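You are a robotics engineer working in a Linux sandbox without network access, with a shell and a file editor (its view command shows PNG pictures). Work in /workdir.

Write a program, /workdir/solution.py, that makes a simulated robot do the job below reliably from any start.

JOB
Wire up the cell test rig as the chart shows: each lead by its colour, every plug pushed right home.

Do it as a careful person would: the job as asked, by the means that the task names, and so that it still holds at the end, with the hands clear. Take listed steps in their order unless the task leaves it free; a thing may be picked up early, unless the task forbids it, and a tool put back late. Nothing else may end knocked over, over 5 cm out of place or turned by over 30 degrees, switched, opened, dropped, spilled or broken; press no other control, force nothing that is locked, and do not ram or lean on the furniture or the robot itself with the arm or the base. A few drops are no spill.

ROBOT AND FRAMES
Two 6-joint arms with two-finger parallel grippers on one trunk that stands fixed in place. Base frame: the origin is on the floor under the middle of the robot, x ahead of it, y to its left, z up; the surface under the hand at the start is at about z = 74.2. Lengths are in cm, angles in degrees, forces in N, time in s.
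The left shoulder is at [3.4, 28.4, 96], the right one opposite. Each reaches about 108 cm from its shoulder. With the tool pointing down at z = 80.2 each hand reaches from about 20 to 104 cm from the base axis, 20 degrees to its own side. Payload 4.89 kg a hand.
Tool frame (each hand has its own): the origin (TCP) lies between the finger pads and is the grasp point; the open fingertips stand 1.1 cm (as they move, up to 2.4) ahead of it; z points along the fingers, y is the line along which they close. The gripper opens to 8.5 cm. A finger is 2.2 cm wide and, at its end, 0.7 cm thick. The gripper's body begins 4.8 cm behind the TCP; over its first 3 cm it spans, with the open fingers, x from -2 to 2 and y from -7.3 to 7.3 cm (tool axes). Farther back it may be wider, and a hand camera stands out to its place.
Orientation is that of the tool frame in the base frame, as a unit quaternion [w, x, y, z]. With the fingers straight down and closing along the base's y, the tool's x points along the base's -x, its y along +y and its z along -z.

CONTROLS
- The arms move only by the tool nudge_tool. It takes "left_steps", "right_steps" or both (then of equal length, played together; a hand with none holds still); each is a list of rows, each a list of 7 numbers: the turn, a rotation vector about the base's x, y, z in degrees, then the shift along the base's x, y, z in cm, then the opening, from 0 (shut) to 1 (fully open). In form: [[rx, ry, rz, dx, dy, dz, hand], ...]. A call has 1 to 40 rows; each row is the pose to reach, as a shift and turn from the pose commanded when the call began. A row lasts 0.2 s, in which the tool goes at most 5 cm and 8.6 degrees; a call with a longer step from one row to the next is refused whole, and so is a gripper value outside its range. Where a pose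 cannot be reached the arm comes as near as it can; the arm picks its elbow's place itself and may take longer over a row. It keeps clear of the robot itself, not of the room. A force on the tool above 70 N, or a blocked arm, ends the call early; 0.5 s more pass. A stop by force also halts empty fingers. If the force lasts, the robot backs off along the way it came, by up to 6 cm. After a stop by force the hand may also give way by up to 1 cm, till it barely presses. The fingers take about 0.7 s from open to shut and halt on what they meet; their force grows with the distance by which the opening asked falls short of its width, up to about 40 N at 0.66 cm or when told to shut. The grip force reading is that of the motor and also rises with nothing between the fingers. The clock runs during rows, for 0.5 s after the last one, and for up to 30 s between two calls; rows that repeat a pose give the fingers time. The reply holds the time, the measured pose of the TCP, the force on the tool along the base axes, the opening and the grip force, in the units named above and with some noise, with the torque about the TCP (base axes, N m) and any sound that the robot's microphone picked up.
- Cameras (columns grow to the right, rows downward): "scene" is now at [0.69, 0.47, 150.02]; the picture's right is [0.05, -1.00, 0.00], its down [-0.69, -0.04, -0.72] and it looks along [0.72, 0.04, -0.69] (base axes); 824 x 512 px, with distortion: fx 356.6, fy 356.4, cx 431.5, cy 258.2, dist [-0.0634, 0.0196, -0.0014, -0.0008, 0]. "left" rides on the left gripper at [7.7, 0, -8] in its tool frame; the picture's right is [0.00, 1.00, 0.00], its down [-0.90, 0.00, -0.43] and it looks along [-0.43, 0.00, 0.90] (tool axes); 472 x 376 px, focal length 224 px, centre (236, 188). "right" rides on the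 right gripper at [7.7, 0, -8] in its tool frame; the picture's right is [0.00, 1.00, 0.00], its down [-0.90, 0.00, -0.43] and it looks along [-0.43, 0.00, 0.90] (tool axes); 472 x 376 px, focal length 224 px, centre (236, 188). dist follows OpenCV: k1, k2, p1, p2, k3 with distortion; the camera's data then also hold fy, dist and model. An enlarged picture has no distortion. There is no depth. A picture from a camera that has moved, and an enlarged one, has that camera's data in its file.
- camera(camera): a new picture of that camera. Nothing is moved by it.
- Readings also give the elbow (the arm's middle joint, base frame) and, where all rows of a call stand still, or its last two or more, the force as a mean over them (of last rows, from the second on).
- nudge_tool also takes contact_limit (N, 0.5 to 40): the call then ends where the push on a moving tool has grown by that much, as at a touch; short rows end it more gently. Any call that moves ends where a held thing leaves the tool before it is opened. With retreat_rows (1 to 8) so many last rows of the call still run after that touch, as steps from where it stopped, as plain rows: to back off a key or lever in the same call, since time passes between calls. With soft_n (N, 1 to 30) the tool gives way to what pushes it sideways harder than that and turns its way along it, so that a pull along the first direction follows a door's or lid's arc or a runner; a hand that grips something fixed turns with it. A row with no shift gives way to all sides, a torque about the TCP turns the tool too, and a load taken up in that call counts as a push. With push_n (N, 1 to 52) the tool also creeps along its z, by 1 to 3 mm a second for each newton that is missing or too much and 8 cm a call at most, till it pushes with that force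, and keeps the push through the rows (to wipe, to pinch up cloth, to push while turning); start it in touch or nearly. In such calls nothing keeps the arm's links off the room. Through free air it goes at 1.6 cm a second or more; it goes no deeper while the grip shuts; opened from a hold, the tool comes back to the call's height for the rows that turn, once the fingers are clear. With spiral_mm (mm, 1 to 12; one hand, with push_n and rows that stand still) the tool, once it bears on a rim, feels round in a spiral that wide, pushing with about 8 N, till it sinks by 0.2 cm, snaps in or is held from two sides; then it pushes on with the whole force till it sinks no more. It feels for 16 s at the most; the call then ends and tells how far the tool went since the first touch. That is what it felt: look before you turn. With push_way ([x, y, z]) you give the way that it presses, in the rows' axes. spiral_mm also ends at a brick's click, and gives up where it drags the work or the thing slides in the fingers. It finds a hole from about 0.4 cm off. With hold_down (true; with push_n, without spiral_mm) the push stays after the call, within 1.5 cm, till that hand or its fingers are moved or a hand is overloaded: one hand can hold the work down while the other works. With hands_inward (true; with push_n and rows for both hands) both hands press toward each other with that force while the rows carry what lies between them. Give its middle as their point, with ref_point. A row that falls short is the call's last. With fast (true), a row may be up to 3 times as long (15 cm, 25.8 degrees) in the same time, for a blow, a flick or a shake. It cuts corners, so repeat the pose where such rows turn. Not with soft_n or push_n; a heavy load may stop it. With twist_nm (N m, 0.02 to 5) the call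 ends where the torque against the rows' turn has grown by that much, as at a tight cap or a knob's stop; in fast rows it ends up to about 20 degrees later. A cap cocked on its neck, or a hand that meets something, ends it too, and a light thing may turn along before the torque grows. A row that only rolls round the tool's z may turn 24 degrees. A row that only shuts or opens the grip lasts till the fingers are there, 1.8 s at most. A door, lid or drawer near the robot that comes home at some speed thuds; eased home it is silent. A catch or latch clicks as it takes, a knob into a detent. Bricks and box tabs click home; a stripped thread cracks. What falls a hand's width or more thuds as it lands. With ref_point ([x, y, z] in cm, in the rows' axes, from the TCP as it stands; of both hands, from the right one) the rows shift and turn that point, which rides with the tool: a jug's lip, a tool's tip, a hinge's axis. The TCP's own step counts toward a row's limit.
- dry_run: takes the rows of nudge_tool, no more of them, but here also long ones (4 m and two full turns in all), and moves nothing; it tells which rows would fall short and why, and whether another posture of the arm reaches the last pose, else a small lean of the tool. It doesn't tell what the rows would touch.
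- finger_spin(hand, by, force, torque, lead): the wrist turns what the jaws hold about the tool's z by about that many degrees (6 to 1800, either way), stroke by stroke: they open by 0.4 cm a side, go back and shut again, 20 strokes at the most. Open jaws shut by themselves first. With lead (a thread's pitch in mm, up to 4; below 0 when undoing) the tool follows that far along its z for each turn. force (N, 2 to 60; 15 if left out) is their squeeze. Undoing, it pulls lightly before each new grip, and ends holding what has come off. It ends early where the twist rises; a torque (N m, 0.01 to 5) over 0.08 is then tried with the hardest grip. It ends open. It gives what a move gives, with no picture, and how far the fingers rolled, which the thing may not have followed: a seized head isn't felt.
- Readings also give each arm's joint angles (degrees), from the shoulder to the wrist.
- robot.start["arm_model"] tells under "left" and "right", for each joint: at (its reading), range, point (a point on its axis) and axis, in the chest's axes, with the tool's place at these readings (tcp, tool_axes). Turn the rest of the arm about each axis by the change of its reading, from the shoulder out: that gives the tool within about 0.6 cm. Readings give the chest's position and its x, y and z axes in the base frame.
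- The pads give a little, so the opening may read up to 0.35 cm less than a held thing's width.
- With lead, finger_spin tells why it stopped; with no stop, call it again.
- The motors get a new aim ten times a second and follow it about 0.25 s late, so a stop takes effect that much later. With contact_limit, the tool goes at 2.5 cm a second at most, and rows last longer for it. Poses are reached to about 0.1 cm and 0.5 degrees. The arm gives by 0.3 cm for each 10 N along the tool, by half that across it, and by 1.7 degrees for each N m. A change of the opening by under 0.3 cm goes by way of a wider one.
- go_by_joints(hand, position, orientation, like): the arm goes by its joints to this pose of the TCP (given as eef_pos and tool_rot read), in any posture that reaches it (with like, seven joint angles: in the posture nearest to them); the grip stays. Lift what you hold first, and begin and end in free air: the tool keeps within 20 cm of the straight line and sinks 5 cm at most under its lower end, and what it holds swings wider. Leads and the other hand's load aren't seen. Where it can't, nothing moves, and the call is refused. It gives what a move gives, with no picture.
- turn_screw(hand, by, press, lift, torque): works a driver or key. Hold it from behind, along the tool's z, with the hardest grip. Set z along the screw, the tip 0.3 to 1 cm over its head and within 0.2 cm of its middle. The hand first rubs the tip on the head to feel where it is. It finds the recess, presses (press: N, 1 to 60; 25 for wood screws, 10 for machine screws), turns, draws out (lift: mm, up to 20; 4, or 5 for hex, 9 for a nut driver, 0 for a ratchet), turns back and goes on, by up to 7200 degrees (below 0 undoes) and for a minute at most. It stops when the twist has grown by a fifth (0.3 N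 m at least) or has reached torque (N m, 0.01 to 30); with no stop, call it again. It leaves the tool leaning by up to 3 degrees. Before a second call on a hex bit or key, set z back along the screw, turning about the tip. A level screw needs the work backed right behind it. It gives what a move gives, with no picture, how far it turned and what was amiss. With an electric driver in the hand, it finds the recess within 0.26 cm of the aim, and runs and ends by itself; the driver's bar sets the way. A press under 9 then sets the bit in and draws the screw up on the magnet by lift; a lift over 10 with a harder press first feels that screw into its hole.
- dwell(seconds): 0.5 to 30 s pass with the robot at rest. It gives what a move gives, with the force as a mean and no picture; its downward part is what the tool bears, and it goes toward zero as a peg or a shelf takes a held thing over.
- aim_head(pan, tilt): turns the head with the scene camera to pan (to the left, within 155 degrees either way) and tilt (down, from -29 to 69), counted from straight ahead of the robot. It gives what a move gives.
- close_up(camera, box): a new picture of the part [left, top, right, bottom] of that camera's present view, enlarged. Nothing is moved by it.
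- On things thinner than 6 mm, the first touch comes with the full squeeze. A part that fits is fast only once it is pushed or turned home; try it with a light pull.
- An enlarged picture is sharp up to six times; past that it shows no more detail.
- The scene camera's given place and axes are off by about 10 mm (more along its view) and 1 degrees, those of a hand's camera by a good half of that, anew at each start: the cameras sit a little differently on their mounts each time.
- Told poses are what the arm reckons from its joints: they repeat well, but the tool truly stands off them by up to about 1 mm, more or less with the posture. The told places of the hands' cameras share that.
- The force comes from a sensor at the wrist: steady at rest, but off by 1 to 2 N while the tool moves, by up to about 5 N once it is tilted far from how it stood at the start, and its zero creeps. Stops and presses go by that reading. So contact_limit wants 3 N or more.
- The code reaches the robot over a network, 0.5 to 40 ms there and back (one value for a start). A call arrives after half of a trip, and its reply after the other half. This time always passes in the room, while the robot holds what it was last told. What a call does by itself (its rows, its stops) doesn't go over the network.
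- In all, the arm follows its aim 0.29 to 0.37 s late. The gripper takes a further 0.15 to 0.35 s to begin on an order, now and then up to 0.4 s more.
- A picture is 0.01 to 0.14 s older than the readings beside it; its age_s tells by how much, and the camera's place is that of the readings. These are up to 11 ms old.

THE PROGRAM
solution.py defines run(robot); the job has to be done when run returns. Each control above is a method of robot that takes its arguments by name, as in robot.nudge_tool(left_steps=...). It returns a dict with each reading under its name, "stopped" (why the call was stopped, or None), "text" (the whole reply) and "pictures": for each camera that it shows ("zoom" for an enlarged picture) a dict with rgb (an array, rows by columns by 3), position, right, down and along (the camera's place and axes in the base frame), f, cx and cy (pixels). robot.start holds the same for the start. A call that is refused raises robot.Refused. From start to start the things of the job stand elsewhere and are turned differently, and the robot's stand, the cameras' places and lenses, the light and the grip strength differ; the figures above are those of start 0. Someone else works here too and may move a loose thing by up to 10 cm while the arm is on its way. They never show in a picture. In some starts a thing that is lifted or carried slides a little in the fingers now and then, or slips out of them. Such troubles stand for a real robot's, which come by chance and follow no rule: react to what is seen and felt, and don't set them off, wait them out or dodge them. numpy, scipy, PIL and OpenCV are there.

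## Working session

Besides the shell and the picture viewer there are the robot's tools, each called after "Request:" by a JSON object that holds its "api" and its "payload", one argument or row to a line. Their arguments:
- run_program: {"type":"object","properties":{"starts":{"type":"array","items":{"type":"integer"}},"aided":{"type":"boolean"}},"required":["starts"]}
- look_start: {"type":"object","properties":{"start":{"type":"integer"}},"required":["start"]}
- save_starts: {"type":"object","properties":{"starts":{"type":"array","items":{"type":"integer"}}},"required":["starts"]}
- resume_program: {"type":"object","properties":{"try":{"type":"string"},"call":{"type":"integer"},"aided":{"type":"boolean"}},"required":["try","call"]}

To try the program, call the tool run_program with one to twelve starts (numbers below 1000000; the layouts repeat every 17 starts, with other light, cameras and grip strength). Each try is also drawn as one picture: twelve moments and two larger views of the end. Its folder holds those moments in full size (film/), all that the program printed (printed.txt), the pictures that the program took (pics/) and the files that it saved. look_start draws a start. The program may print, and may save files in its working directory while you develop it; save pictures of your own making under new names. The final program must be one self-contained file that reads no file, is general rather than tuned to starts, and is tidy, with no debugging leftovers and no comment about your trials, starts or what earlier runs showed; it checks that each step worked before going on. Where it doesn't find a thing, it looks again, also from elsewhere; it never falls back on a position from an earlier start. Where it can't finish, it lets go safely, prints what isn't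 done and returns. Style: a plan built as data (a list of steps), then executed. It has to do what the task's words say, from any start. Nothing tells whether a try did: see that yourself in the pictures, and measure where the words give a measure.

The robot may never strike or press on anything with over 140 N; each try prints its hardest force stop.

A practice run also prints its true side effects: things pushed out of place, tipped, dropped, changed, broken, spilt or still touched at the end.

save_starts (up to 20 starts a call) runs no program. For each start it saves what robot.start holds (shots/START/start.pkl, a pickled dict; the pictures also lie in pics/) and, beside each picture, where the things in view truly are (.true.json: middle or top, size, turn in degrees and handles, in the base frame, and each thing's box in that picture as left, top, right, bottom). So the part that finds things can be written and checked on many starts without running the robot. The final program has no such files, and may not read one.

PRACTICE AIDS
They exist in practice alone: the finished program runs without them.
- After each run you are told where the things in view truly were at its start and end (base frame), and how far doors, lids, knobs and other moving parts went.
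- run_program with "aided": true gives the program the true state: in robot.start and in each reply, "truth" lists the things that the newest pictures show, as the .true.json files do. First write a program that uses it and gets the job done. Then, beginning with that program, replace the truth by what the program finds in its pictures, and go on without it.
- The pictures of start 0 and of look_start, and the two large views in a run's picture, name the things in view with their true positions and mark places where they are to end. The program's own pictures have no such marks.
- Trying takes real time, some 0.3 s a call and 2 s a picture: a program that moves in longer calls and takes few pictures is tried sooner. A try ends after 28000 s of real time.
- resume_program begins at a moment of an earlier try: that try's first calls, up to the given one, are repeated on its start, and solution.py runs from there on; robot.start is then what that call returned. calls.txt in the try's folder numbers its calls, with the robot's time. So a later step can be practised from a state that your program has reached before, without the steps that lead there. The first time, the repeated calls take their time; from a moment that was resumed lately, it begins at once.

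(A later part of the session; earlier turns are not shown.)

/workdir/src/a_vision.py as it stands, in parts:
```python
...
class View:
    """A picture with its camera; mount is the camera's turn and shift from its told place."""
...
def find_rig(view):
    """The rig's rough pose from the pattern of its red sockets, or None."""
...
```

View /workdir/v/a.png

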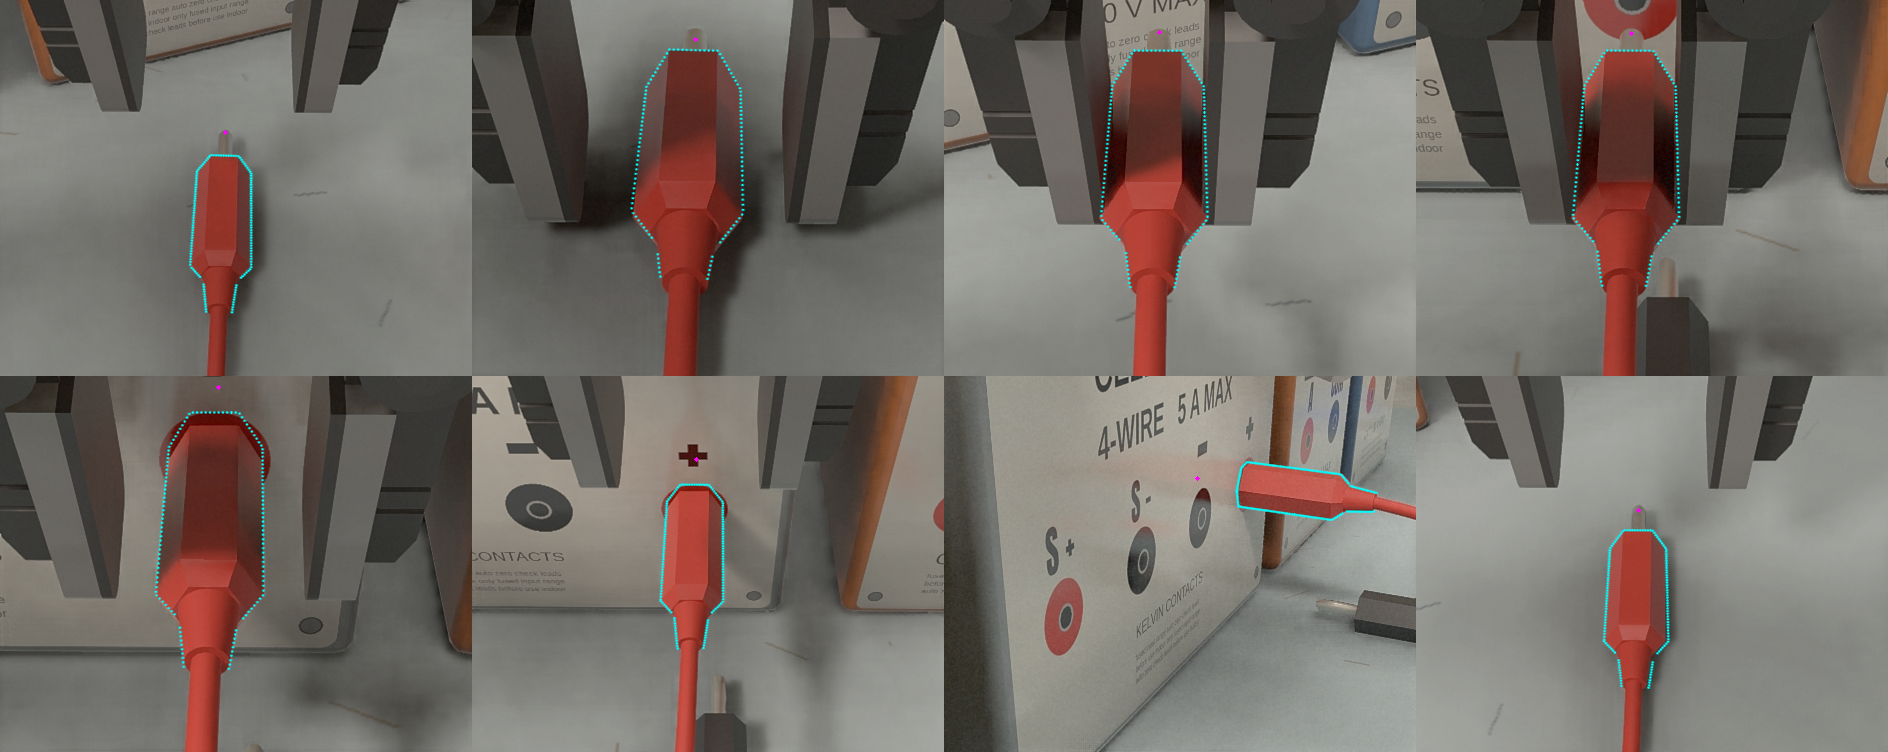

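```bash
cd /workdir && ls && cat src/a_vision.py
```

```text
cal_test.py
devlib.py
last.sh
mont.py
pics
runs
shots
solution.py
src
start0
t_fit.py
t_scene.py
v
"""Wire up the cell test rig as its chart shows.

The head camera finds the rig, reads the chart and maps the loose leads. Both hand cameras
are calibrated on the sockets. A plan (a list of steps) is built from that map and executed:
each plug is measured from close by, picked up, measured again in the fingers, pushed home and
checked. When a step fails, a new plan is built from what is then seen.

Lengths are in cm, angles in degrees. A pose is a 4 x 4 matrix. The rig's frame has its origin
on the mat at the foot of the front panels, x into the panels and y to the left. A plug's frame
has its origin in the middle of the body and x toward the pin.
"""
import itertools
from collections import Counter, namedtuple

import cv2
import numpy as np
from scipy import ndimage
from scipy.optimize import least_squares
from scipy.spatial.transform import Rotation

COLOURS = ("red", "green", "blue", "yellow", "black")
MAT_Z = 74.2

# The rig: its sockets from left to right, and the block that the instruments fill.
SOCKET_Y = np.array([23.0, 19, 12, 8, 4, 0, -7, -11, -18, -22])
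SOCKET_IS_RED = np.array([0, 1, 1, 0, 0, 1, 1, 0, 1, 0], bool)
SOCKET_Z = 4.5
SOCKET_RADIUS = 0.85
SOCKETS = np.array([[0, y, SOCKET_Z] for y in SOCKET_Y])
RIG_HALF_WIDTH = 26.0
RIG_HEIGHT = 12.5

# A plug: a six-sided body with the pin ahead of it and a tapered sleeve behind it.
BODY_HALF_LENGTH = 1.5
BODY_RADIUS = 0.7
PIN_LENGTH = 1.5
PIN_TIP = np.array([BODY_HALF_LENGTH + PIN_LENGTH, 0, 0])
REST_HEIGHT = 0.6


class Failed(Exception):
    """A step did not come out as it should."""


# ---------------------------------------------------------------------------------- geometry

def pose(position=(0, 0, 0), yaw=0.0, pitch=0.0, roll=0.0):
    """The pose whose x axis heads along yaw and rises by pitch."""
    matrix = np.eye(4)
    matrix[:3, :3] = Rotation.from_euler("ZYX", [yaw, -pitch, roll], degrees=True).as_matrix()
    matrix[:3, 3] = position
    return matrix


def place(frame, points):
    """Points given in a frame, as seen from that frame's parent."""
    return np.asarray(points, float) @ frame[:3, :3].T + frame[:3, 3]


def within(frame, points):
    """Points given in a frame's parent, as seen from the frame."""
    return (np.asarray(points, float) - frame[:3, 3]) @ frame[:3, :3]


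def yaw_of(frame):
    return np.degrees(np.arctan2(frame[1, 0], frame[0, 0]))


def pitch_of(frame):
    return np.degrees(np.arcsin(np.clip(frame[2, 0], -1, 1)))


def lattice(xs, ys, zs):
    """All points with these coordinates; a single value leaves out its axis."""
    return np.stack(np.meshgrid(xs, ys, zs, indexing="ij"), -1).squeeze()


def ring(x, radius, corners):
    angles = np.arange(corners) * 2 * np.pi / corners
    return np.c_[np.full(corners, x), radius * np.cos(angles), radius * np.sin(angles)]


BODY = np.vstack([ring(BODY_HALF_LENGTH, BODY_RADIUS, 6), ring(-BODY_HALF_LENGTH, BODY_RADIUS, 6),
                  ring(-1.8, 0.45, 6)])
SLEEVE = np.vstack([ring(-1.8, 0.39, 16), ring(-2.7, 0.28, 16)])
CABLE_STUB = np.vstack([ring(-2.7, 0.22, 8), ring(-3.5, 0.22, 8)])


# ------------------------------------------------------------------------------------ vision

class View:
    """A picture with its camera; mount is the camera's turn and shift from its told place."""

    def __init__(self, picture, mount):
        told = np.array([picture["right"], picture["down"], picture["along"]]).T
        self.axes = told @ Rotation.from_rotvec(mount[:3], degrees=True).as_matrix()
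        self.eye = picture["position"] + told @ mount[3:]
        self.focal = picture["f"]
        self.centre = np.array([picture["cx"], picture["cy"]]) - 0.5
        self.picture = picture
        self.rgb = picture["rgb"]

    def project(self, points):
        local = (points - self.eye) @ self.axes
        return self.centre + self.focal * local[..., :2] / np.maximum(local[..., 2:], 1e-3)

    def rays(self, pixels):
        return np.c_[(pixels - self.centre) / self.focal, np.ones(len(pixels))] @ self.axes.T

    def scale(self, point):
        """Pixels per cm at this point."""
        return self.focal / ((point - self.eye) @ self.axes[:, 2])

    def sees(self, points):
        pixels = self.project(points)
        return np.all((pixels > 1) & (pixels < np.array(self.rgb.shape[1::-1]) - 2), -1)

    def rectify(self, points):
        """The picture's colours at a sheet of points."""
        return sample(self.rgb.astype(np.float32), self.project(points))


def sample(image, pixels):
    return cv2.remap(image, pixels.astype(np.float32), None, cv2.INTER_LINEAR,
                     borderMode=cv2.BORDER_REPLICATE)


def disc(radius):
    size = 2 * int(round(radius)) + 1
    return cv2.getStructuringElement(cv2.MORPH_ELLIPSE, (size, size))


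def ramp(values, low, high):
    return np.clip((values - low) / (high - low), 0, 1)


def colour_masks(rgb, scale):
    """For each colour, how surely each pixel shows a narrow thing of that colour (0 to 1)."""
    logs = np.log(cv2.GaussianBlur(rgb.astype(np.float32), (0, 0), 0.8) + 6)
    tint = np.median((logs - logs.mean(2, keepdims=True))[::4, ::4], axis=(0, 1))
    red, green, blue = cv2.split(logs - tint)
    window = np.ones((2 * int(1.5 * scale) + 1,) * 2, np.uint8)

    def narrow(values):
        return cv2.morphologyEx(values, cv2.MORPH_TOPHAT, window)

    strengths = {"red": red - np.maximum(green, blue) - np.maximum(green - blue, 0),
                 "green": green - np.maximum(red, blue),
                 "blue": blue - np.maximum(red, green),
                 "yellow": 0.7 * (np.minimum(red, green) - blue - np.abs(red - green))}
    masks = {colour: ramp(narrow(np.maximum(strength, 0)), 0.14, 0.38)
             for colour, strength in strengths.items()}
    coloured = np.max(list(strengths.values()), axis=0)
    darkness = narrow(-np.maximum(np.maximum(red, green), blue))
    masks["black"] = ramp(darkness, 0.35, 0.75) * (1 - ramp(coloured, 0.15, 0.3))
    return masks


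def peaks(values, floor, spacing, most):
    """Row and column of the highest values, each at least spacing from the others."""
    values, found = values.astype(np.float32), []
    while len(found) < most and values.max() > floor:
        row, column = np.unravel_index(values.argmax(), values.shape)
        found.append((row, column))
        cv2.circle(values, (int(column), int(row)), int(spacing), float(floor) - 1, -1)
    return np.array(found, int).reshape(-1, 2)


def find_rig(view):
    """The rig's rough pose from the pattern of its red sockets, or None."""
    scale = view.focal * view.axes[2, 2] / (MAT_Z - view.eye[2])
    red = (colour_masks(view.rgb, scale)["red"] > 0.6).astype(np.uint8)
    _, _, stats, centres = cv2.connectedComponentsWithStats(red)
    area = stats[:, cv2.CC_STAT_AREA] / scale ** 2
    rays = view.rays(centres[(area > 0.15) & (area < 4)])
    spots = (view.eye + rays * (MAT_Z + SOCKET_Z - view.eye[2]) / rays[:, 2:])[:, :2]
    offsets = SOCKET_Y[SOCKET_IS_RED]
    for left, right in itertools.permutations(spots, 2):
        along = (left - right) / np.ptp(offsets)
        if along[1] < 0.7 or abs(np.linalg.norm(along) - 1) > 0.12:
            continue
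        origin = right - offsets[-1] * along
        expected = origin + offsets[:, None] * along
        if np.linalg.norm(expected[:, None] - spots, axis=2).min(1).max() < 0.7:
            return pose([*origin, MAT_Z], np.degrees(np.arctan2(-along[0], along[1])))
    return None


def read_chart(view, sheet, step):
    """The two sockets of each colour, or None; sheet is a lattice over the chart, upright."""
    rgb = view.rectify(sheet)
    masks = colour_masks(rgb, 1 / step)
    ink = (sum(masks.values()) > 0.4).astype(np.uint8)
    ink = cv2.morphologyEx(ink, cv2.MORPH_CLOSE, disc(1))
    radii = np.hypot(*np.mgrid[-15:16, -15:16]) * step
    dot = (radii < 0.9).astype(np.float32)
    likeness = cv2.matchTemplate(ink.astype(np.float32), dot, cv2.TM_CCOEFF_NORMED)
    spots = peaks(likeness, 0.68, 2 / step, 30) + 15
    for first, last in itertools.permutations(spots, 2):
        if last[1] - first[1] < 20 / step:
            continue
        line = np.interp(spots[:, 1], [first[1], last[1]], [first[0], last[0]], -99, -99)
        dots = sorted(spots[np.abs(spots[:, 0] - line) < 0.5 / step], key=lambda spot: spot[1])
        if len(dots) != len(SOCKETS):
            continue

        def colour_below(spot, near, far):
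            patch = np.s_[spot[0] + int(near / step):spot[0] + int(far / step),
                          spot[1] - 2:spot[1] + 3]
            return max(COLOURS, key=lambda colour: masks[colour][patch].sum())

        is_red = [colour_below(spot, -0.7, -0.3) == "red" for spot in dots]
        lines = [colour_below(spot, 1.2, 4.0) for spot in dots]
        if np.array_equal(is_red, SOCKET_IS_RED) and set(Counter(lines).values()) == {2}:
            return {colour: [i for i, line in enumerate(lines) if line == colour]
                    for colour in COLOURS}
    return None


def find_socket(view, rig, socket, search):
    """The pixel of a socket's middle, looked for within search of where it should be."""
    step, half = 0.04, 27
    steps = np.arange(-half - int(search / step), half + int(search / step) + 1) * step
    if not view.sees(place(rig, SOCKETS[socket] + ring(0, 1.2, 4))).all():
        return None
    image = view.rectify(place(rig, SOCKETS[socket] + lattice(0, steps, steps)))[..., 1]
    radii = np.hypot(*np.mgrid[-half:half + 1, -half:half + 1]) * step
    likeness = cv2.matchTemplate(image, (radii > SOCKET_RADIUS).astype(np.float32),
                                 cv2.TM_CCOEFF_NORMED)
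    if likeness.max() < 0.7:
        return None
    middle = np.array(np.unravel_index(likeness.argmax(), likeness.shape), float) + half
    spokes = ring(1, 1, 48)
    reach = np.arange(0.6, 1.1, 0.01) / step
    for _ in range(2):
        profiles = sample(image, (middle + spokes[:, None, 1:] * reach[:, None])[..., ::-1])
        dark = profiles[:, :6].mean(1, keepdims=True)
        light = np.maximum(profiles[:, -6:].mean(1, keepdims=True), dark + 1)
        rim = reach[-1] - ramp(profiles, dark, light).sum(1) * (reach[1] - reach[0])
        circle = np.linalg.lstsq(spokes, rim, rcond=None)[0]
        middle += circle[1:]
    if np.std(rim - spokes @ circle) * step > 0.035:
        return None
    return view.project(place(rig, SOCKETS[socket] + np.r_[0, steps[0] + middle * step]))


def fit_mount(sightings, rig, mount, rig_doubt):
    """The camera mount and rig pose that explain sightings (picture, socket, pixel) best."""
    def moved(values):
        return rig @ pose(values[6:9], values[9])

    def misses(values):
        sockets = place(moved(values), SOCKETS)
        errors = []
        for picture, socket, pixel in sightings:
            view = View(picture, values[:6])
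            errors.append((view.project(sockets[socket]) - pixel) / view.scale(sockets[socket]))
        return np.concatenate(errors)

    fit = least_squares(lambda x: np.r_[misses(x) / 0.02, x[:6], x[6:] / rig_doubt],
                        np.r_[mount, np.zeros(4)], loss="soft_l1", f_scale=2)
    return fit.x[:6], moved(fit.x), np.median(np.abs(misses(fit.x)))


class Map:
    """The leads as seen from above, over a stretch of the table given in the rig's frame."""

    def __init__(self, views, rig, x_range, y_range, step=0.1):
        self.step = step
        self.eye = within(rig, views[0].eye)
        self.points = lattice(np.arange(*x_range, step), np.arange(*y_range, step), REST_HEIGHT)
        self.corner = self.points[0, 0, :2]
        self.masks = {colour: np.zeros(self.points.shape[:2], np.float32) for colour in COLOURS}
        sheet = place(rig, self.points)
        in_sight = ~self._behind_rig()
        for view in views:
            seen = view.sees(sheet) & in_sight
            if not seen.any():
                continue
            pixels = view.project(sheet)
            for colour, mask in colour_masks(view.rgb, view.scale(sheet[seen].mean(0))).items():
                self.masks[colour] = np.maximum(self.masks[colour], sample(mask, pixels) * seen)

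    def _behind_rig(self):
        x, y = self.points[..., 0], self.points[..., 1]
        share = np.clip(x / np.maximum(x - self.eye[0], 1e-3), 0, 1)
        at_panel = y + (self.eye[1] - y) * share
        return (x > -1) & (np.minimum(np.abs(y), np.abs(at_panel)) < RIG_HALF_WIDTH + 0.5)

    def pixels(self, points):
        return (np.asarray(points)[..., :2] - self.corner)[..., ::-1] / self.step

    def read(self, image, points):
        points = np.asarray(points)
        return sample(image, self.pixels(points).reshape(1, -1, 2)).reshape(points.shape[:-1])

    def solid(self, colour):
        """Where the lead of this colour is, without specks."""
        labels, _ = ndimage.label(self.masks[colour] > 0.5, np.ones((3, 3)))
        return (labels > 0) & (np.bincount(labels.ravel())[labels] * self.step ** 2 > 0.5)

    def _shadow(self, plug):
        """The outlines, in pixels, of the parts of a plug as this map shows them."""
        for part in (BODY, SLEEVE, CABLE_STUB):
            rays = place(plug, part) - self.eye
            pixels = self.pixels(self.eye + rays * (REST_HEIGHT - self.eye[2]) / rays[:, 2:])
            yield cv2.convexHull(pixels.astype(np.float32))[:, 0]

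    def _match(self, mask, cell, yaw):
        """The best fit of a plug with this heading near a cell: its likeness and pose."""
        half, search = int(4.6 / self.step), int(1.6 / self.step)
        shape = np.zeros((2 * half + 1,) * 2, np.uint8)
        for outline in self._shadow(pose(self.points[tuple(cell)], yaw)):
            corners = np.round((outline - cell[::-1] + half) * 16).astype(np.int32)
            cv2.fillConvexPoly(shape, corners, 1, shift=4)
        border = cv2.dilate(shape, disc(0.5 / self.step)) - shape
        core = cv2.erode(shape, disc(1))
        kernel = (core / core.sum() - border / border.sum()).astype(np.float32)
        size = 2 * (half + search) + 1
        patch = cv2.getRectSubPix(mask, (size, size), (float(cell[1]), float(cell[0])))
        scores = cv2.matchTemplate(patch, kernel, cv2.TM_CCORR)
        shift = np.array(np.unravel_index(scores.argmax(), scores.shape)) - search
        return scores.max(), pose(self.points[tuple(cell)] + np.r_[shift * self.step, 0], yaw)

    def _cable_behind(self, mask, plug):
        """From -1 to 1: how much more cable there is behind the plug than ahead of it."""
        fan = lattice([3.8, 4.3, 4.8], np.linspace(-1.2, 1.2, 25), 0)
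        behind, ahead = (self.read(mask, place(plug, side * fan)).max(1).mean() for side in (-1, 1))
        return behind - ahead

    def find_plugs(self, colour, count):
        """The poses of the plugs of this colour that lie here, the surest first."""
        mask, found = self.masks[colour], []
        kernel = disc(0.6 / self.step).astype(np.float32)
        for cell in peaks(cv2.filter2D(mask, -1, kernel / kernel.sum()), 0.55, 2 / self.step, 8):
            rough = [self._match(mask, cell, yaw) for yaw in range(0, 360, 12)]
            _, best = max(rough, key=lambda fit: fit[0] + 0.08 * self._cable_behind(mask, fit[1]))
            fine = [self._match(mask, cell, yaw_of(best) + turn) for turn in range(-6, 7, 3)]
            found.append(max(fine, key=lambda fit: fit[0]))
        plugs = []
        for likeness, plug in sorted(found, key=lambda fit: -fit[0]):
            if likeness > 0.5 and all(np.linalg.norm((plug - other)[:3, 3]) > 1.3 for other in plugs):
                plugs.append(plug)
        self.debug = sorted([round(float(f[0]), 2) for f in found])[::-1]
        return plugs[:count]


def outline_of(view, plug):
    """Points on the outline of a plug (in its own frame), and the outline's normals there."""
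    hulls = []
    for part in (BODY, SLEEVE, CABLE_STUB):
        pixels = view.project(place(plug, part)).astype(np.float32)
        order = cv2.convexHull(pixels, returnPoints=False).ravel()
        hulls.append((part[order], pixels[order]))
    scale, points, normals = view.scale(plug[:3, 3]), [], []
    for corners, pixels in hulls[:2]:
        sides, edges = np.roll(pixels, -1, 0) - pixels, np.roll(corners, -1, 0) - corners
        lengths = np.linalg.norm(sides, axis=1)
        ends = np.cumsum(lengths)
        for run in np.arange(0.03 * scale, ends[-1], 0.06 * scale):
            i = min(np.searchsorted(ends, run), len(ends) - 1)
            share = 1 - (ends[i] - run) / lengths[i]
            pixel = tuple(map(float, pixels[i] + share * sides[i]))
            if all(other is pixels or cv2.pointPolygonTest(other, pixel, True) < -0.05 * scale
                   for _, other in hulls):
                points.append(corners[i] + share * edges[i])
                normals.append(np.array([sides[i, 1], -sides[i, 0]]) / lengths[i])
    return np.array(points), np.array(normals)


class Edges:
    """Finds the border of a plug of one colour in a view."""

    def __init__(self, view, colour, near):
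        self.view = view
        self.scale = view.scale(near)
        self.own = colour_masks(view.rgb, self.scale)[colour]
        self.light = cv2.GaussianBlur(view.rgb.astype(np.float32), (0, 0), 0.9).min(2)

    def strength(self, pixels, normals):
        """How much each pixel looks like the plug's border, with the normal pointing out."""
        inner, outer = (sample(self.light, pixels + side * normals) for side in (-1.5, 1.5))
        own_inner, own_outer = (sample(self.own, pixels + side * normals) for side in (-3, 3))
        contrast = (outer - inner) / (sample(self.light, pixels + 4 * normals) + 15)
        return np.maximum(contrast, 0) * (0.2 + 0.8 * own_inner) * (1 - 0.7 * own_outer)

    def snap(self, pixels, normals, reach):
        """The border nearest to each pixel along its normal, and whether there is one."""
        offsets = np.arange(-reach * self.scale, reach * self.scale, 0.25)
        strength = self.strength(pixels[:, None] + offsets[:, None] * normals[:, None],
                                 normals[:, None])
        best = (strength * (1 - 0.3 * (offsets / offsets[0]) ** 2)).argmax(1)
        found = (strength.max(1) > 0.06) & (best > 0) & (best < len(offsets) - 1)
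        return pixels + offsets[best, None] * normals, found


def fit_plug(edge_views, guess, doubt, visible=None):
    """Fit the plug's outline to the views.

    doubt tells how far the guess may be off: x, y, z, yaw, pitch and roll in its own frame.
    visible picks the outline points to go by. Gives the pose and the share of the outline found.
    """
    def moved(values):
        return guess @ pose(values[:3], *values[3:])

    def misses(values, matches):
        plug = moved(values)
        return np.concatenate([
            np.sum((edges.view.project(place(plug, points)) - border) * normals, 1) / edges.scale
            for edges, points, normals, border in matches])

    values = np.zeros(6)
    for reach in (0.35, 0.25, 0.15, 0.1, 0.1):
        matches, total = [], 0
        for edges in edge_views:
            points, normals = outline_of(edges.view, moved(values))
            if visible:
                points, normals = points[visible(points)], normals[visible(points)]
            pixels = edges.view.project(place(moved(values), points))
            border, found = edges.snap(pixels, normals, reach)
            matches.append((edges, points[found], normals[found], border[found]))
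            total += len(points)
        for _ in range(3):
            weights = 1 / np.sqrt(1 + (misses(values, matches) / (0.25 * reach)) ** 2) / 0.04
            values = least_squares(lambda x: np.r_[weights * misses(x, matches), x / doubt],
                                   values, x_scale=doubt, max_nfev=3).x
    return moved(values), np.sum(np.abs(misses(values, matches)) < 0.04) / total
```

```bash
cd /workdir && cat devlib.py && cat t_fit.py && cat t_scene.py && cat solution.py && cat mont.py && cat last.sh
```

```text
import numpy as np, pickle
from scipy.spatial.transform import Rotation as Rot
np.set_printoptions(precision=2,suppress=True,linewidth=170)
def quat(q): return Rot.from_quat([q[1],q[2],q[3],q[0]])
DOWN=Rot.from_quat([0,1,0,0])
def ori(yaw,pitch,roll=0): return Rot.from_euler('z',yaw,degrees=True)*Rot.from_euler('x',roll,degrees=True)*Rot.from_euler('y',-pitch,degrees=True)*DOWN
class D:
    def __init__(s,robot): s.robot=robot; s.r=robot.start; s.log=[]
    def pos(s,h): return np.array(s.r[h+'_eef_pos'])
    def rot(s,h): return quat(s.r[h+'_tool_rot'])
    def show(s,h,tag=''):
        r=s.r
        extra=[l for l in r['text'].split('\n') if not l.startswith(('left','right','chest','head','time_s'))]
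        print(tag,h,r['time_s'],r[h+'_eef_pos'],r[h+'_tool_rot'],'F',r[h+'_force'],'M',r[h+'_moment'],'w',r[h+'_width'],r[h+'_grip_force'],r['stopped'],extra)
    def rows(s,h,rows,tag='',**k):
        s.r=s.robot.nudge_tool(**{h+'_steps':[[float(x) for x in w] for w in rows]},**k); s.show(h,tag)
    def go(s,h,p,R,op,v=4,tag='',hold=1,**k):
        d=np.array(p)-s.pos(h); rv=(R*s.rot(h).inv()).as_rotvec(degrees=True)
        n=int(max(np.linalg.norm(d)/v,np.linalg.norm(rv)/7))+1
        rows=[[*(rv*(i+1)/n),*(d*(i+1)/n),op] for i in range(n)]
        s.rows(h,rows+[rows[-1]]*hold,tag,**k)
    def rel(s,h,d,op,v=4,tag='',hold=1,**k):
        d=np.array(d,float); n=int(np.linalg.norm(d)/v)+1
        rows=[[0,0,0,*(d*(i+1)/n),op] for i in range(n)]
        s.rows(h,rows+[rows[-1]]*hold,tag,**k)
    def pic(s,c,box=None,name=None):
        r=s.robot.close_up(camera=c,box=box) if box else s.robot.camera(camera=c)
        s.log.append((c,s.r,r))
        if name and 'truth' in r: print('    ',[(t['centre'],t.get('yaw'),t.get('tilt'),t.get('foot_top_z')) for t in r['truth'] if t['name']==name])
        return r
    def save(s): pickle.dump(s.log,open('log.pkl','wb'))
    def plugs(s,col):
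        r=s.robot.close_up(camera='scene',box=[280,190,620,400])
        return [t for t in r['truth'] if t['name']==col+' plug']
    def pick(s,h,c,yaw,pitch=15):
        c=np.array(c); a=np.array([np.cos(np.radians(yaw)),np.sin(np.radians(yaw)),0])
        R=ori(yaw,pitch); tip=c-0.5*a; tip[2]=74.3+0.05+1.1*np.sin(np.radians(pitch)); p=tip-R.apply([0,0,2.38])
        s.go(h,p+[0,0,5],R,0.33,tag='above'); s.go(h,p,R,0.33,v=2,tag='down'); s.rows(h,[[0]*7],'shut')
        pt=R.inv().apply(c+2.85*a+[0,0,0.1]-s.pos(h)); pt[1]=0
        s.rel(h,[0,0,4],0,v=2,tag='lift'); return pt
import sys,glob,pickle,time; sys.path.insert(0,'src')
from a_vision import *
import a_vision as V
from mont import mont
np.set_printoptions(precision=2,suppress=True,linewidth=170)
def overlay(view,plug,g=1.5):
    im=(255*(view.rgb[...,::-1]/255.)**(1/g)).astype(np.uint8).copy()
    pts,n=outline_of(view,plug)
    for p in view.project(place(plug,pts)): cv2.circle(im,tuple(np.round(p*16).astype(int).tolist()),10,(255,255,0),-1,cv2.LINE_AA,4)
    cv2.circle(im,tuple(np.round(view.project(place(plug,PIN_TIP))).astype(int).tolist()),2,(255,0,255),-1)
    return im[::-1,::-1].copy()
if __name__=='__main__':
    M={'right':np.array([0.44,0.28,-0.45,-0.41,0.07,-0.18]),'left':np.array([0.69,-0.16,0.3,0.22,-0.25,0.27])}
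    log=pickle.load(open('runs/004_start0/log.pkl','rb')); ims=[]
    for k in (0,1,3,4,12,13,14,16):
        h,s,r=log[k]; v=View(list(r['pictures'].values())[0],M[h])
        ts=[t for t in r['truth'] if t['name']=='red plug']; t=ts[0] if k<16 else ts[1]
        g=pose(t['centre'],t['yaw']+90)@pose([-.15,0,0.1]); t0=time.time()
        p,q=fit_plug([Edges(v,'red',g[:3,3])],g,np.array([.5,.5,.5,5,5,5]),(lambda P:np.abs(P[:,1])<0.62) if k in(3,4) else None)
        print(k,place(p,[.15,0,0])-t['centre'],Rotation.from_matrix(p[:3,:3]).as_euler('ZYX',degrees=True),t['yaw']+90,round(q,2),round(time.time()-t0,2))
        ims.append(overlay(v,p))
    mont(ims,'v/a.png',4)
import sys,glob,pickle,time; sys.path.insert(0,'src')
from a_vision import *
from mont import mont
np.set_printoptions(precision=2,suppress=True,linewidth=170)
PAL={'red':(0,0,255),'green':(0,200,0),'blue':(255,80,0),'yellow':(0,220,220),'black':(255,255,255)}
def draw(m):
    im=sum(m.masks[c][...,None]*np.array(PAL[c]) for c in COLOURS); return np.clip(im,0,255).astype(np.uint8)
if __name__=='__main__':
  ims=[]
  for D in sorted(glob.glob('runs/007_*')):
    log=pickle.load(open(D+'/log.pkl','rb')); P=[l[2]['pictures']['zoom'] for l in log[1:]]
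    v=[View(p,np.zeros(6)) for p in P]; t=time.time()
    rig=find_rig(v[0]); true=pose([round((rig[0,3]-4)/5)*5+4,round((rig[1,3]-2)/5)*5+2,74.2])
    s=[(P[0],i,find_socket(v[0],rig,i,1.5)) for i in range(10)]; s=[x for x in s if x[2] is not None]
    mount,_,err=fit_mount(s,true,np.zeros(6),1e-3)
    sheet=place(rig,lattice(15,np.arange(36,-36,-.1),np.arange(50,8,-.1))).transpose(1,0,2)
    print(D,rig[:3,3],round(yaw_of(rig),1),len(s),mount,round(err,3),read_chart(v[1],sheet,.1))
    m=Map([View(p,mount) for p in P[2:]],true,(-48,10),(-50,52))
    tr=log[0][2]['truth']; out=[]
    for c in COLOURS:
        for p in m.find_plugs(c,2):
            w=place(true@p,[.15,0,0]); tt=min([x for x in tr if x['name']==c+' plug'],key=lambda x:np.linalg.norm(x['centre']-w))
            out.append([*(w-tt['centre'])[:2],(yaw_of(p)-tt['yaw']-90+180)%360-180])
        print(' ',c,m.debug,end='')
    out=np.array(out); print('\n  ',len(out),out.mean(0),np.abs(out).max(0),round(time.time()-t,1))
    ims.append(draw(m)[::-1,::-1].copy())
  mont(ims,'v/a.png',3,(612,348))
import numpy as np, pickle
from scipy.spatial.transform import Rotation as Rot
np.set_printoptions(precision=2,suppress=True,linewidth=170)
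def quat(q): return Rot.from_quat([q[1],q[2],q[3],q[0]])
DOWN=Rot.from_quat([0,1,0,0])
def ori(yaw,pitch,roll=0): return Rot.from_euler('z',yaw,degrees=True)*Rot.from_euler('x',roll,degrees=True)*Rot.from_euler('y',-pitch,degrees=True)*DOWN
class D:
    def __init__(s,robot): s.robot=robot; s.r=robot.start; s.log=[]
    def pos(s,h): return np.array(s.r[h+'_eef_pos'])
    def rot(s,h): return quat(s.r[h+'_tool_rot'])
    def show(s,h,tag=''):
        r=s.r
        extra=[l for l in r['text'].split('\n') if not l.startswith(('left','right','chest','head','time_s'))]
        print(tag,h,r['time_s'],r[h+'_eef_pos'],r[h+'_tool_rot'],'F',r[h+'_force'],'M',r[h+'_moment'],'w',r[h+'_width'],r[h+'_grip_force'],r['stopped'],extra)
    def rows(s,h,rows,tag='',**k):
        s.r=s.robot.nudge_tool(**{h+'_steps':[[float(x) for x in w] for w in rows]},**k); s.show(h,tag)
    def go(s,h,p,R,op,v=4,tag='',hold=1,**k):
        d=np.array(p)-s.pos(h); rv=(R*s.rot(h).inv()).as_rotvec(degrees=True)
        n=int(max(np.linalg.norm(d)/v,np.linalg.norm(rv)/7))+1
        rows=[[*(rv*(i+1)/n),*(d*(i+1)/n),op] for i in range(n)]
        s.rows(h,rows+[rows[-1]]*hold,tag,**k)
    def rel(s,h,d,op,v=4,tag='',hold=1,**k):
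        d=np.array(d,float); n=int(np.linalg.norm(d)/v)+1
        rows=[[0,0,0,*(d*(i+1)/n),op] for i in range(n)]
        s.rows(h,rows+[rows[-1]]*hold,tag,**k)
    def pic(s,c,box=None,name=None):
        r=s.robot.close_up(camera=c,box=box) if box else s.robot.camera(camera=c)
        s.log.append((c,s.r,r))
        if name and 'truth' in r: print('    ',[(t['centre'],t.get('yaw'),t.get('tilt'),t.get('foot_top_z')) for t in r['truth'] if t['name']==name])
        return r
    def save(s): pickle.dump(s.log,open('log.pkl','wb'))
    def plugs(s,col):
        r=s.robot.close_up(camera='scene',box=[280,190,620,400])
        return [t for t in r['truth'] if t['name']==col+' plug']
    def pick(s,h,c,yaw,pitch=15):
        c=np.array(c); a=np.array([np.cos(np.radians(yaw)),np.sin(np.radians(yaw)),0])
        R=ori(yaw,pitch); tip=c-0.5*a; tip[2]=74.3+0.05+1.1*np.sin(np.radians(pitch)); p=tip-R.apply([0,0,2.38])
        s.go(h,p+[0,0,5],R,0.33,tag='above'); s.go(h,p,R,0.33,v=2,tag='down'); s.rows(h,[[0]*7],'shut')
        pt=R.inv().apply(c+2.85*a+[0,0,0.1]-s.pos(h)); pt[1]=0
        s.rel(h,[0,0,4],0,v=2,tag='lift'); return pt
def run(robot):
    d=D(robot); d.show=lambda *a:None
    d.go('right',[52,-42,104],ori(0,0),1); d.go('left',[52,42,104],ori(0,0),1)
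    robot.aim_head(pan=0,tilt=45)
    p=d.pic('scene')['pictures']['scene']
    def shot(P):
        q=(np.array(P,float)-p['position'])@np.array([p['right'],p['down'],p['along']]).T
        uv=q[:,:2]/q[:,2:]*p['f']+[p['cx'],p['cy']]
        d.pic('scene',[int(x) for x in (*np.maximum(uv.min(0),0),*np.minimum(uv.max(0),[824,512]))])
    shot([[75,-36,78],[75,36,78],[105,0,78]])
    shot([[102,-36,84],[102,30,84],[102,0,118]])
    shot([[96,-6,74],[40,-6,74],[96,50,74],[55,50,74]])
    shot([[96,6,74],[40,6,74],[96,-50,74],[55,-50,74]])
    d.save()
import sys, cv2, numpy as np
def mont(files,out,cols=3,size=(472,376),gain=1.0,rot=False):
    ims=[]
    for f in files:
        im=cv2.imread(f) if isinstance(f,str) else f
        if size: im=cv2.resize(im,size,interpolation=cv2.INTER_AREA if im.shape[1]>size[0] else cv2.INTER_CUBIC)
        if gain!=1: im=(255*(im/255.)**(1/gain)).astype(np.uint8)
        if rot: im=im[::-1,::-1].copy()
        if isinstance(f,str): cv2.putText(im,f.split('/')[-1][:-4],(4,14),0,0.45,(0,255,255),1)
        ims.append(im)
    while len(ims)%cols: ims.append(ims[0]*0)
    cv2.imwrite(out,np.vstack([np.hstack(ims[i:i+cols]) for i in range(0,len(ims),cols)]))
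if __name__=='__main__':
    import argparse
    a=argparse.ArgumentParser(); a.add_argument('f',nargs='+'); a.add_argument('-o',default='v/a.png'); a.add_argument('-c',type=int,default=3); a.add_argument('-s',default='472x376'); a.add_argument('-g',type=float,default=1); a.add_argument('-r',action='store_true')
    a=a.parse_args(); mont(a.f,a.o,a.c,tuple(map(int,a.s.split('x'))),a.g,a.r)
ls -d /workdir/runs/* | tail -1
```

View /workdir/start0/pics/000_scene.png

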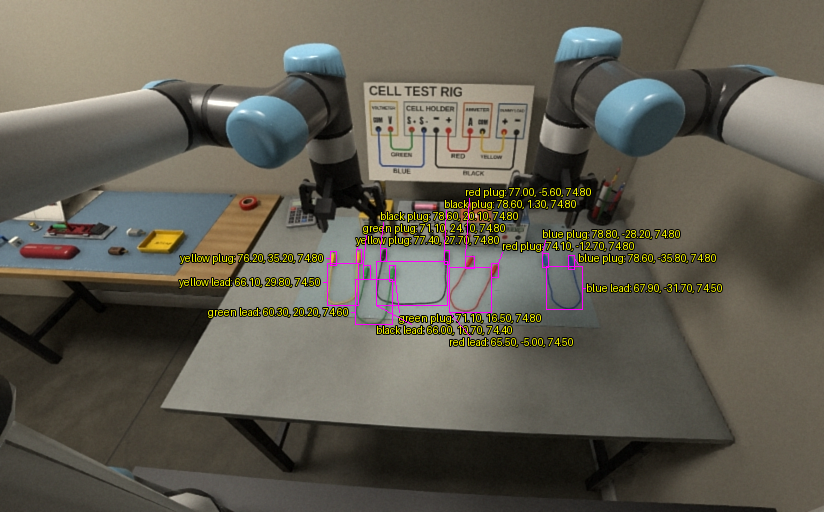

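```bash
cd /workdir && ls shots/0 shots/0/pics && python3 - <<'E'
import json,glob,numpy as np
t=json.load(open(glob.glob('shots/0/pics/*scene.true.json')[0]))
print(json.dumps(t)[:3000])
E
ls runs; ls runs/007_start0 2>/dev/null
```

```text
shots/0:
pics
start.pkl

shots/0/pics:
000_left.json
000_left.png
000_left.true.json
000_right.json
000_right.png
000_right.true.json
000_scene.json
000_scene.png
000_scene.true.json
{"time_s": 0.0, "things": [{"name": "yellow lead", "centre": [66.1, 29.8, 74.5], "corners": [[74.7, 27.3, 74.8], [73.6, 34.8, 74.8], [59.9, 31.6, 74.4], [61.6, 25.9, 74.4]], "top_z": 74.8, "box": [327, 263, 358, 305]}, {"name": "yellow plug", "centre": [76.2, 35.2, 74.8], "size": [1.4, 1.2, 5.7], "yaw": -81.0, "tilt": 90, "foot_top_z": [74.2, 75.4], "box": [330, 251, 336, 265]}, {"name": "yellow plug", "centre": [77.4, 27.7, 74.8], "size": [1.4, 1.2, 5.7], "yaw": -81.0, "tilt": 90, "foot_top_z": [74.2, 75.4], "box": [356, 249, 361, 263]}, {"name": "green lead", "centre": [60.3, 20.2, 74.6], "corners": [[68.5, 16.4, 74.8], [68.4, 24.0, 74.8], [55.3, 23.1, 74.4], [54.4, 17.4, 74.5]], "top_z": 74.8, "box": [355, 279, 392, 324]}, {"name": "green plug", "centre": [71.1, 24.1, 74.8], "size": [1.4, 1.2, 5.7], "yaw": -90.0, "tilt": 90, "foot_top_z": [74.2, 75.4], "box": [363, 265, 370, 279]}, {"name": "green plug", "centre": [71.1, 16.5, 74.8], "size": [1.4, 1.2, 5.7], "yaw": -90.0, "tilt": 90, "foot_top_z": [74.2, 75.4], "box": [389, 265, 395, 281]}, {"name": "black lead", "centre": [66.0, 10.7, 74.4], "corners": [[75.9, 1.3, 74.8], [76.0, 20.1, 74.8], [62.2, 18.9, 74.4], [62.2, 2.7, 74.4]], "top_z": 74.8, "box": [376, 261, 447, 305]}, {"name": "black plug", "centre": [78.6, 20.1, 74.8], "size": [1.4, 1.2, 5.7], "yaw": -90.0, "tilt": 90, "foot_top_z": [74.2, 75.4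], "box": [380, 248, 386, 261]}, {"name": "black plug", "centre": [78.6, 1.3, 74.8], "size": [1.4, 1.2, 5.7], "yaw": -90.0, "tilt": 90, "foot_top_z": [74.2, 75.4], "box": [444, 250, 449, 264]}, {"name": "red lead", "centre": [65.5, -5.0, 74.5], "corners": [[74.6, -4.6, 74.8], [62.2, -0.5, 74.4], [59.4, -5.7, 74.4], [71.7, -11.7, 74.8]], "top_z": 74.8, "box": [449, 267, 491, 312]}, {"name": "red plug", "centre": [77.0, -5.6, 74.8], "size": [1.4, 1.2, 5.7], "yaw": -112.0, "tilt": 90, "foot_top_z": [74.2, 75.4], "box": [465, 256, 474, 268]}, {"name": "red plug", "centre": [74.1, -12.7, 74.8], "size": [1.4, 1.2, 5.7], "yaw": -112.0, "tilt": 90, "foot_top_z": [74.2, 75.4], "box": [491, 263, 498, 277]}, {"name": "blue lead", "centre": [67.9, -31.7, 74.5], "corners": [[76.0, -35.7, 74.8], [76.2, -28.1, 74.8], [62.3, -29.0, 74.4], [62.4, -33.9, 74.4]], "top_z": 74.8, "box": [546, 266, 582, 309]}, {"name": "blue plug", "centre": [78.8, -28.2, 74.8], "size": [1.4, 1.2, 5.7], "yaw": -91.0, "tilt": 90, "foot_top_z": [74.2, 75.4], "box": [542, 253, 548, 267]}, {"name": "blue plug", "centre": [78.6, -35.8, 74.8], "size": [1.4, 1.2, 5.7], "yaw": -91.0, "tilt": 90, "foot_top_z": [74.2, 75.4], "box": [568, 255, 574, 269]}]}
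002_start0
003_start0
004_start0
005_start0
006_start1
006_start11
006_start13
006_start2
006_start3
006_start4
006_start6
006_start8
007_start19
007_start20
007_start21
007_start24
007_start25
007_start26
007_start27
007_start29
007_start31
```

```bash
cd /workdir && cat > layouts.py <<'E'
import json,glob,numpy as np,cv2,pickle,sys
sys.path.insert(0,'src')
from a_vision import *
from mont import mont
from scipy.interpolate import splprep,splev
PAL={'red':(0,0,255),'green':(0,170,0),'blue':(255,80,0),'yellow':(0,200,220),'black':(0,0,0)}
def load(k):
    T=json.load(open(f'shots/{k}/pics/000_scene.true.json'))['things']
    return T
if __name__=='__main__':
    print(set(t['name'] for k in range(17) for t in load(k)))
    for k in range(17):
        print(k,[(t['name'],t.get('centre')) for t in load(k) if 'plug' not in t['name'] and 'lead' not in t['name']][:4])
E
python3 layouts.py
```

```text
{'yellow plug', 'green plug', 'red plug', 'pencil', 'blue plug', 'yellow lead', 'black lead', 'blue lead', 'red lead', 'green lead', 'calculator', 'black plug'}
0 []
1 []
2 []
3 []
4 []
5 []
6 [('calculator', [98.0, 51.5, 75.0])]
7 []
8 []
9 []
10 []
11 []
12 []
13 [('pencil', [93.3, -58.9, 82.9])]
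14 []
15 []
16 []
```

```bash
cd /workdir && cat > layouts.py <<'E'
import json,glob,numpy as np,cv2,pickle,sys
sys.path.insert(0,'src')
from a_vision import *
from mont import mont
PAL={'red':(0,0,255),'green':(0,170,0),'blue':(255,80,0),'yellow':(0,200,220),'black':(0,0,0)}
def load(k):
    T=json.load(open(f'shots/{k}/pics/000_scene.true.json'))['things']
    return T
def rig_of(k):
    s=pickle.load(open(f'shots/{k}/start.pkl','rb'))
    for h in ('scene',):
        p=s['pictures'][h]
        K=np.array([[p['f'],0,p['cx']],[0,p.get('fy',p['f']),p['cy']],[0,0,1]])
        K2=K.copy(); K2[:2]*=3
        m=cv2.initUndistortRectifyMap(K,np.array(p['dist']),None,K2,(824*3,512*3),cv2.CV_32FC1)
        q=dict(p); q['rgb']=cv2.remap(p['rgb'],*m,cv2.INTER_CUBIC); q['f']*=3;q['cx']*=3;q['cy']*=3
        return View(q,np.zeros(6))
if __name__=='__main__':
    for k in range(17):
        v=rig_of(k); r=find_rig(v)
        print(k,None if r is None else r[:2,3].round(1))
E
python3 layouts.py
```

```text
0 [85.4  0.7]
1 [85.6  1.4]
2 [80.1 -6.5]
3 [89.6  0.2]
4 [88.1  0.2]
5 [77.  -8.8]
6 [82.   1.5]
7 [74.3 -9. ]
8 [79.7  2.4]
9 [85.7  1.5]
10 [85.4  3.7]
11 [85.1  1.2]
12 [89.7  2.5]
13 [80.5 -9. ]
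14 [90.4 -1.8]
15 [77.1 -8.1]
16 [78.2 -2.6]
```

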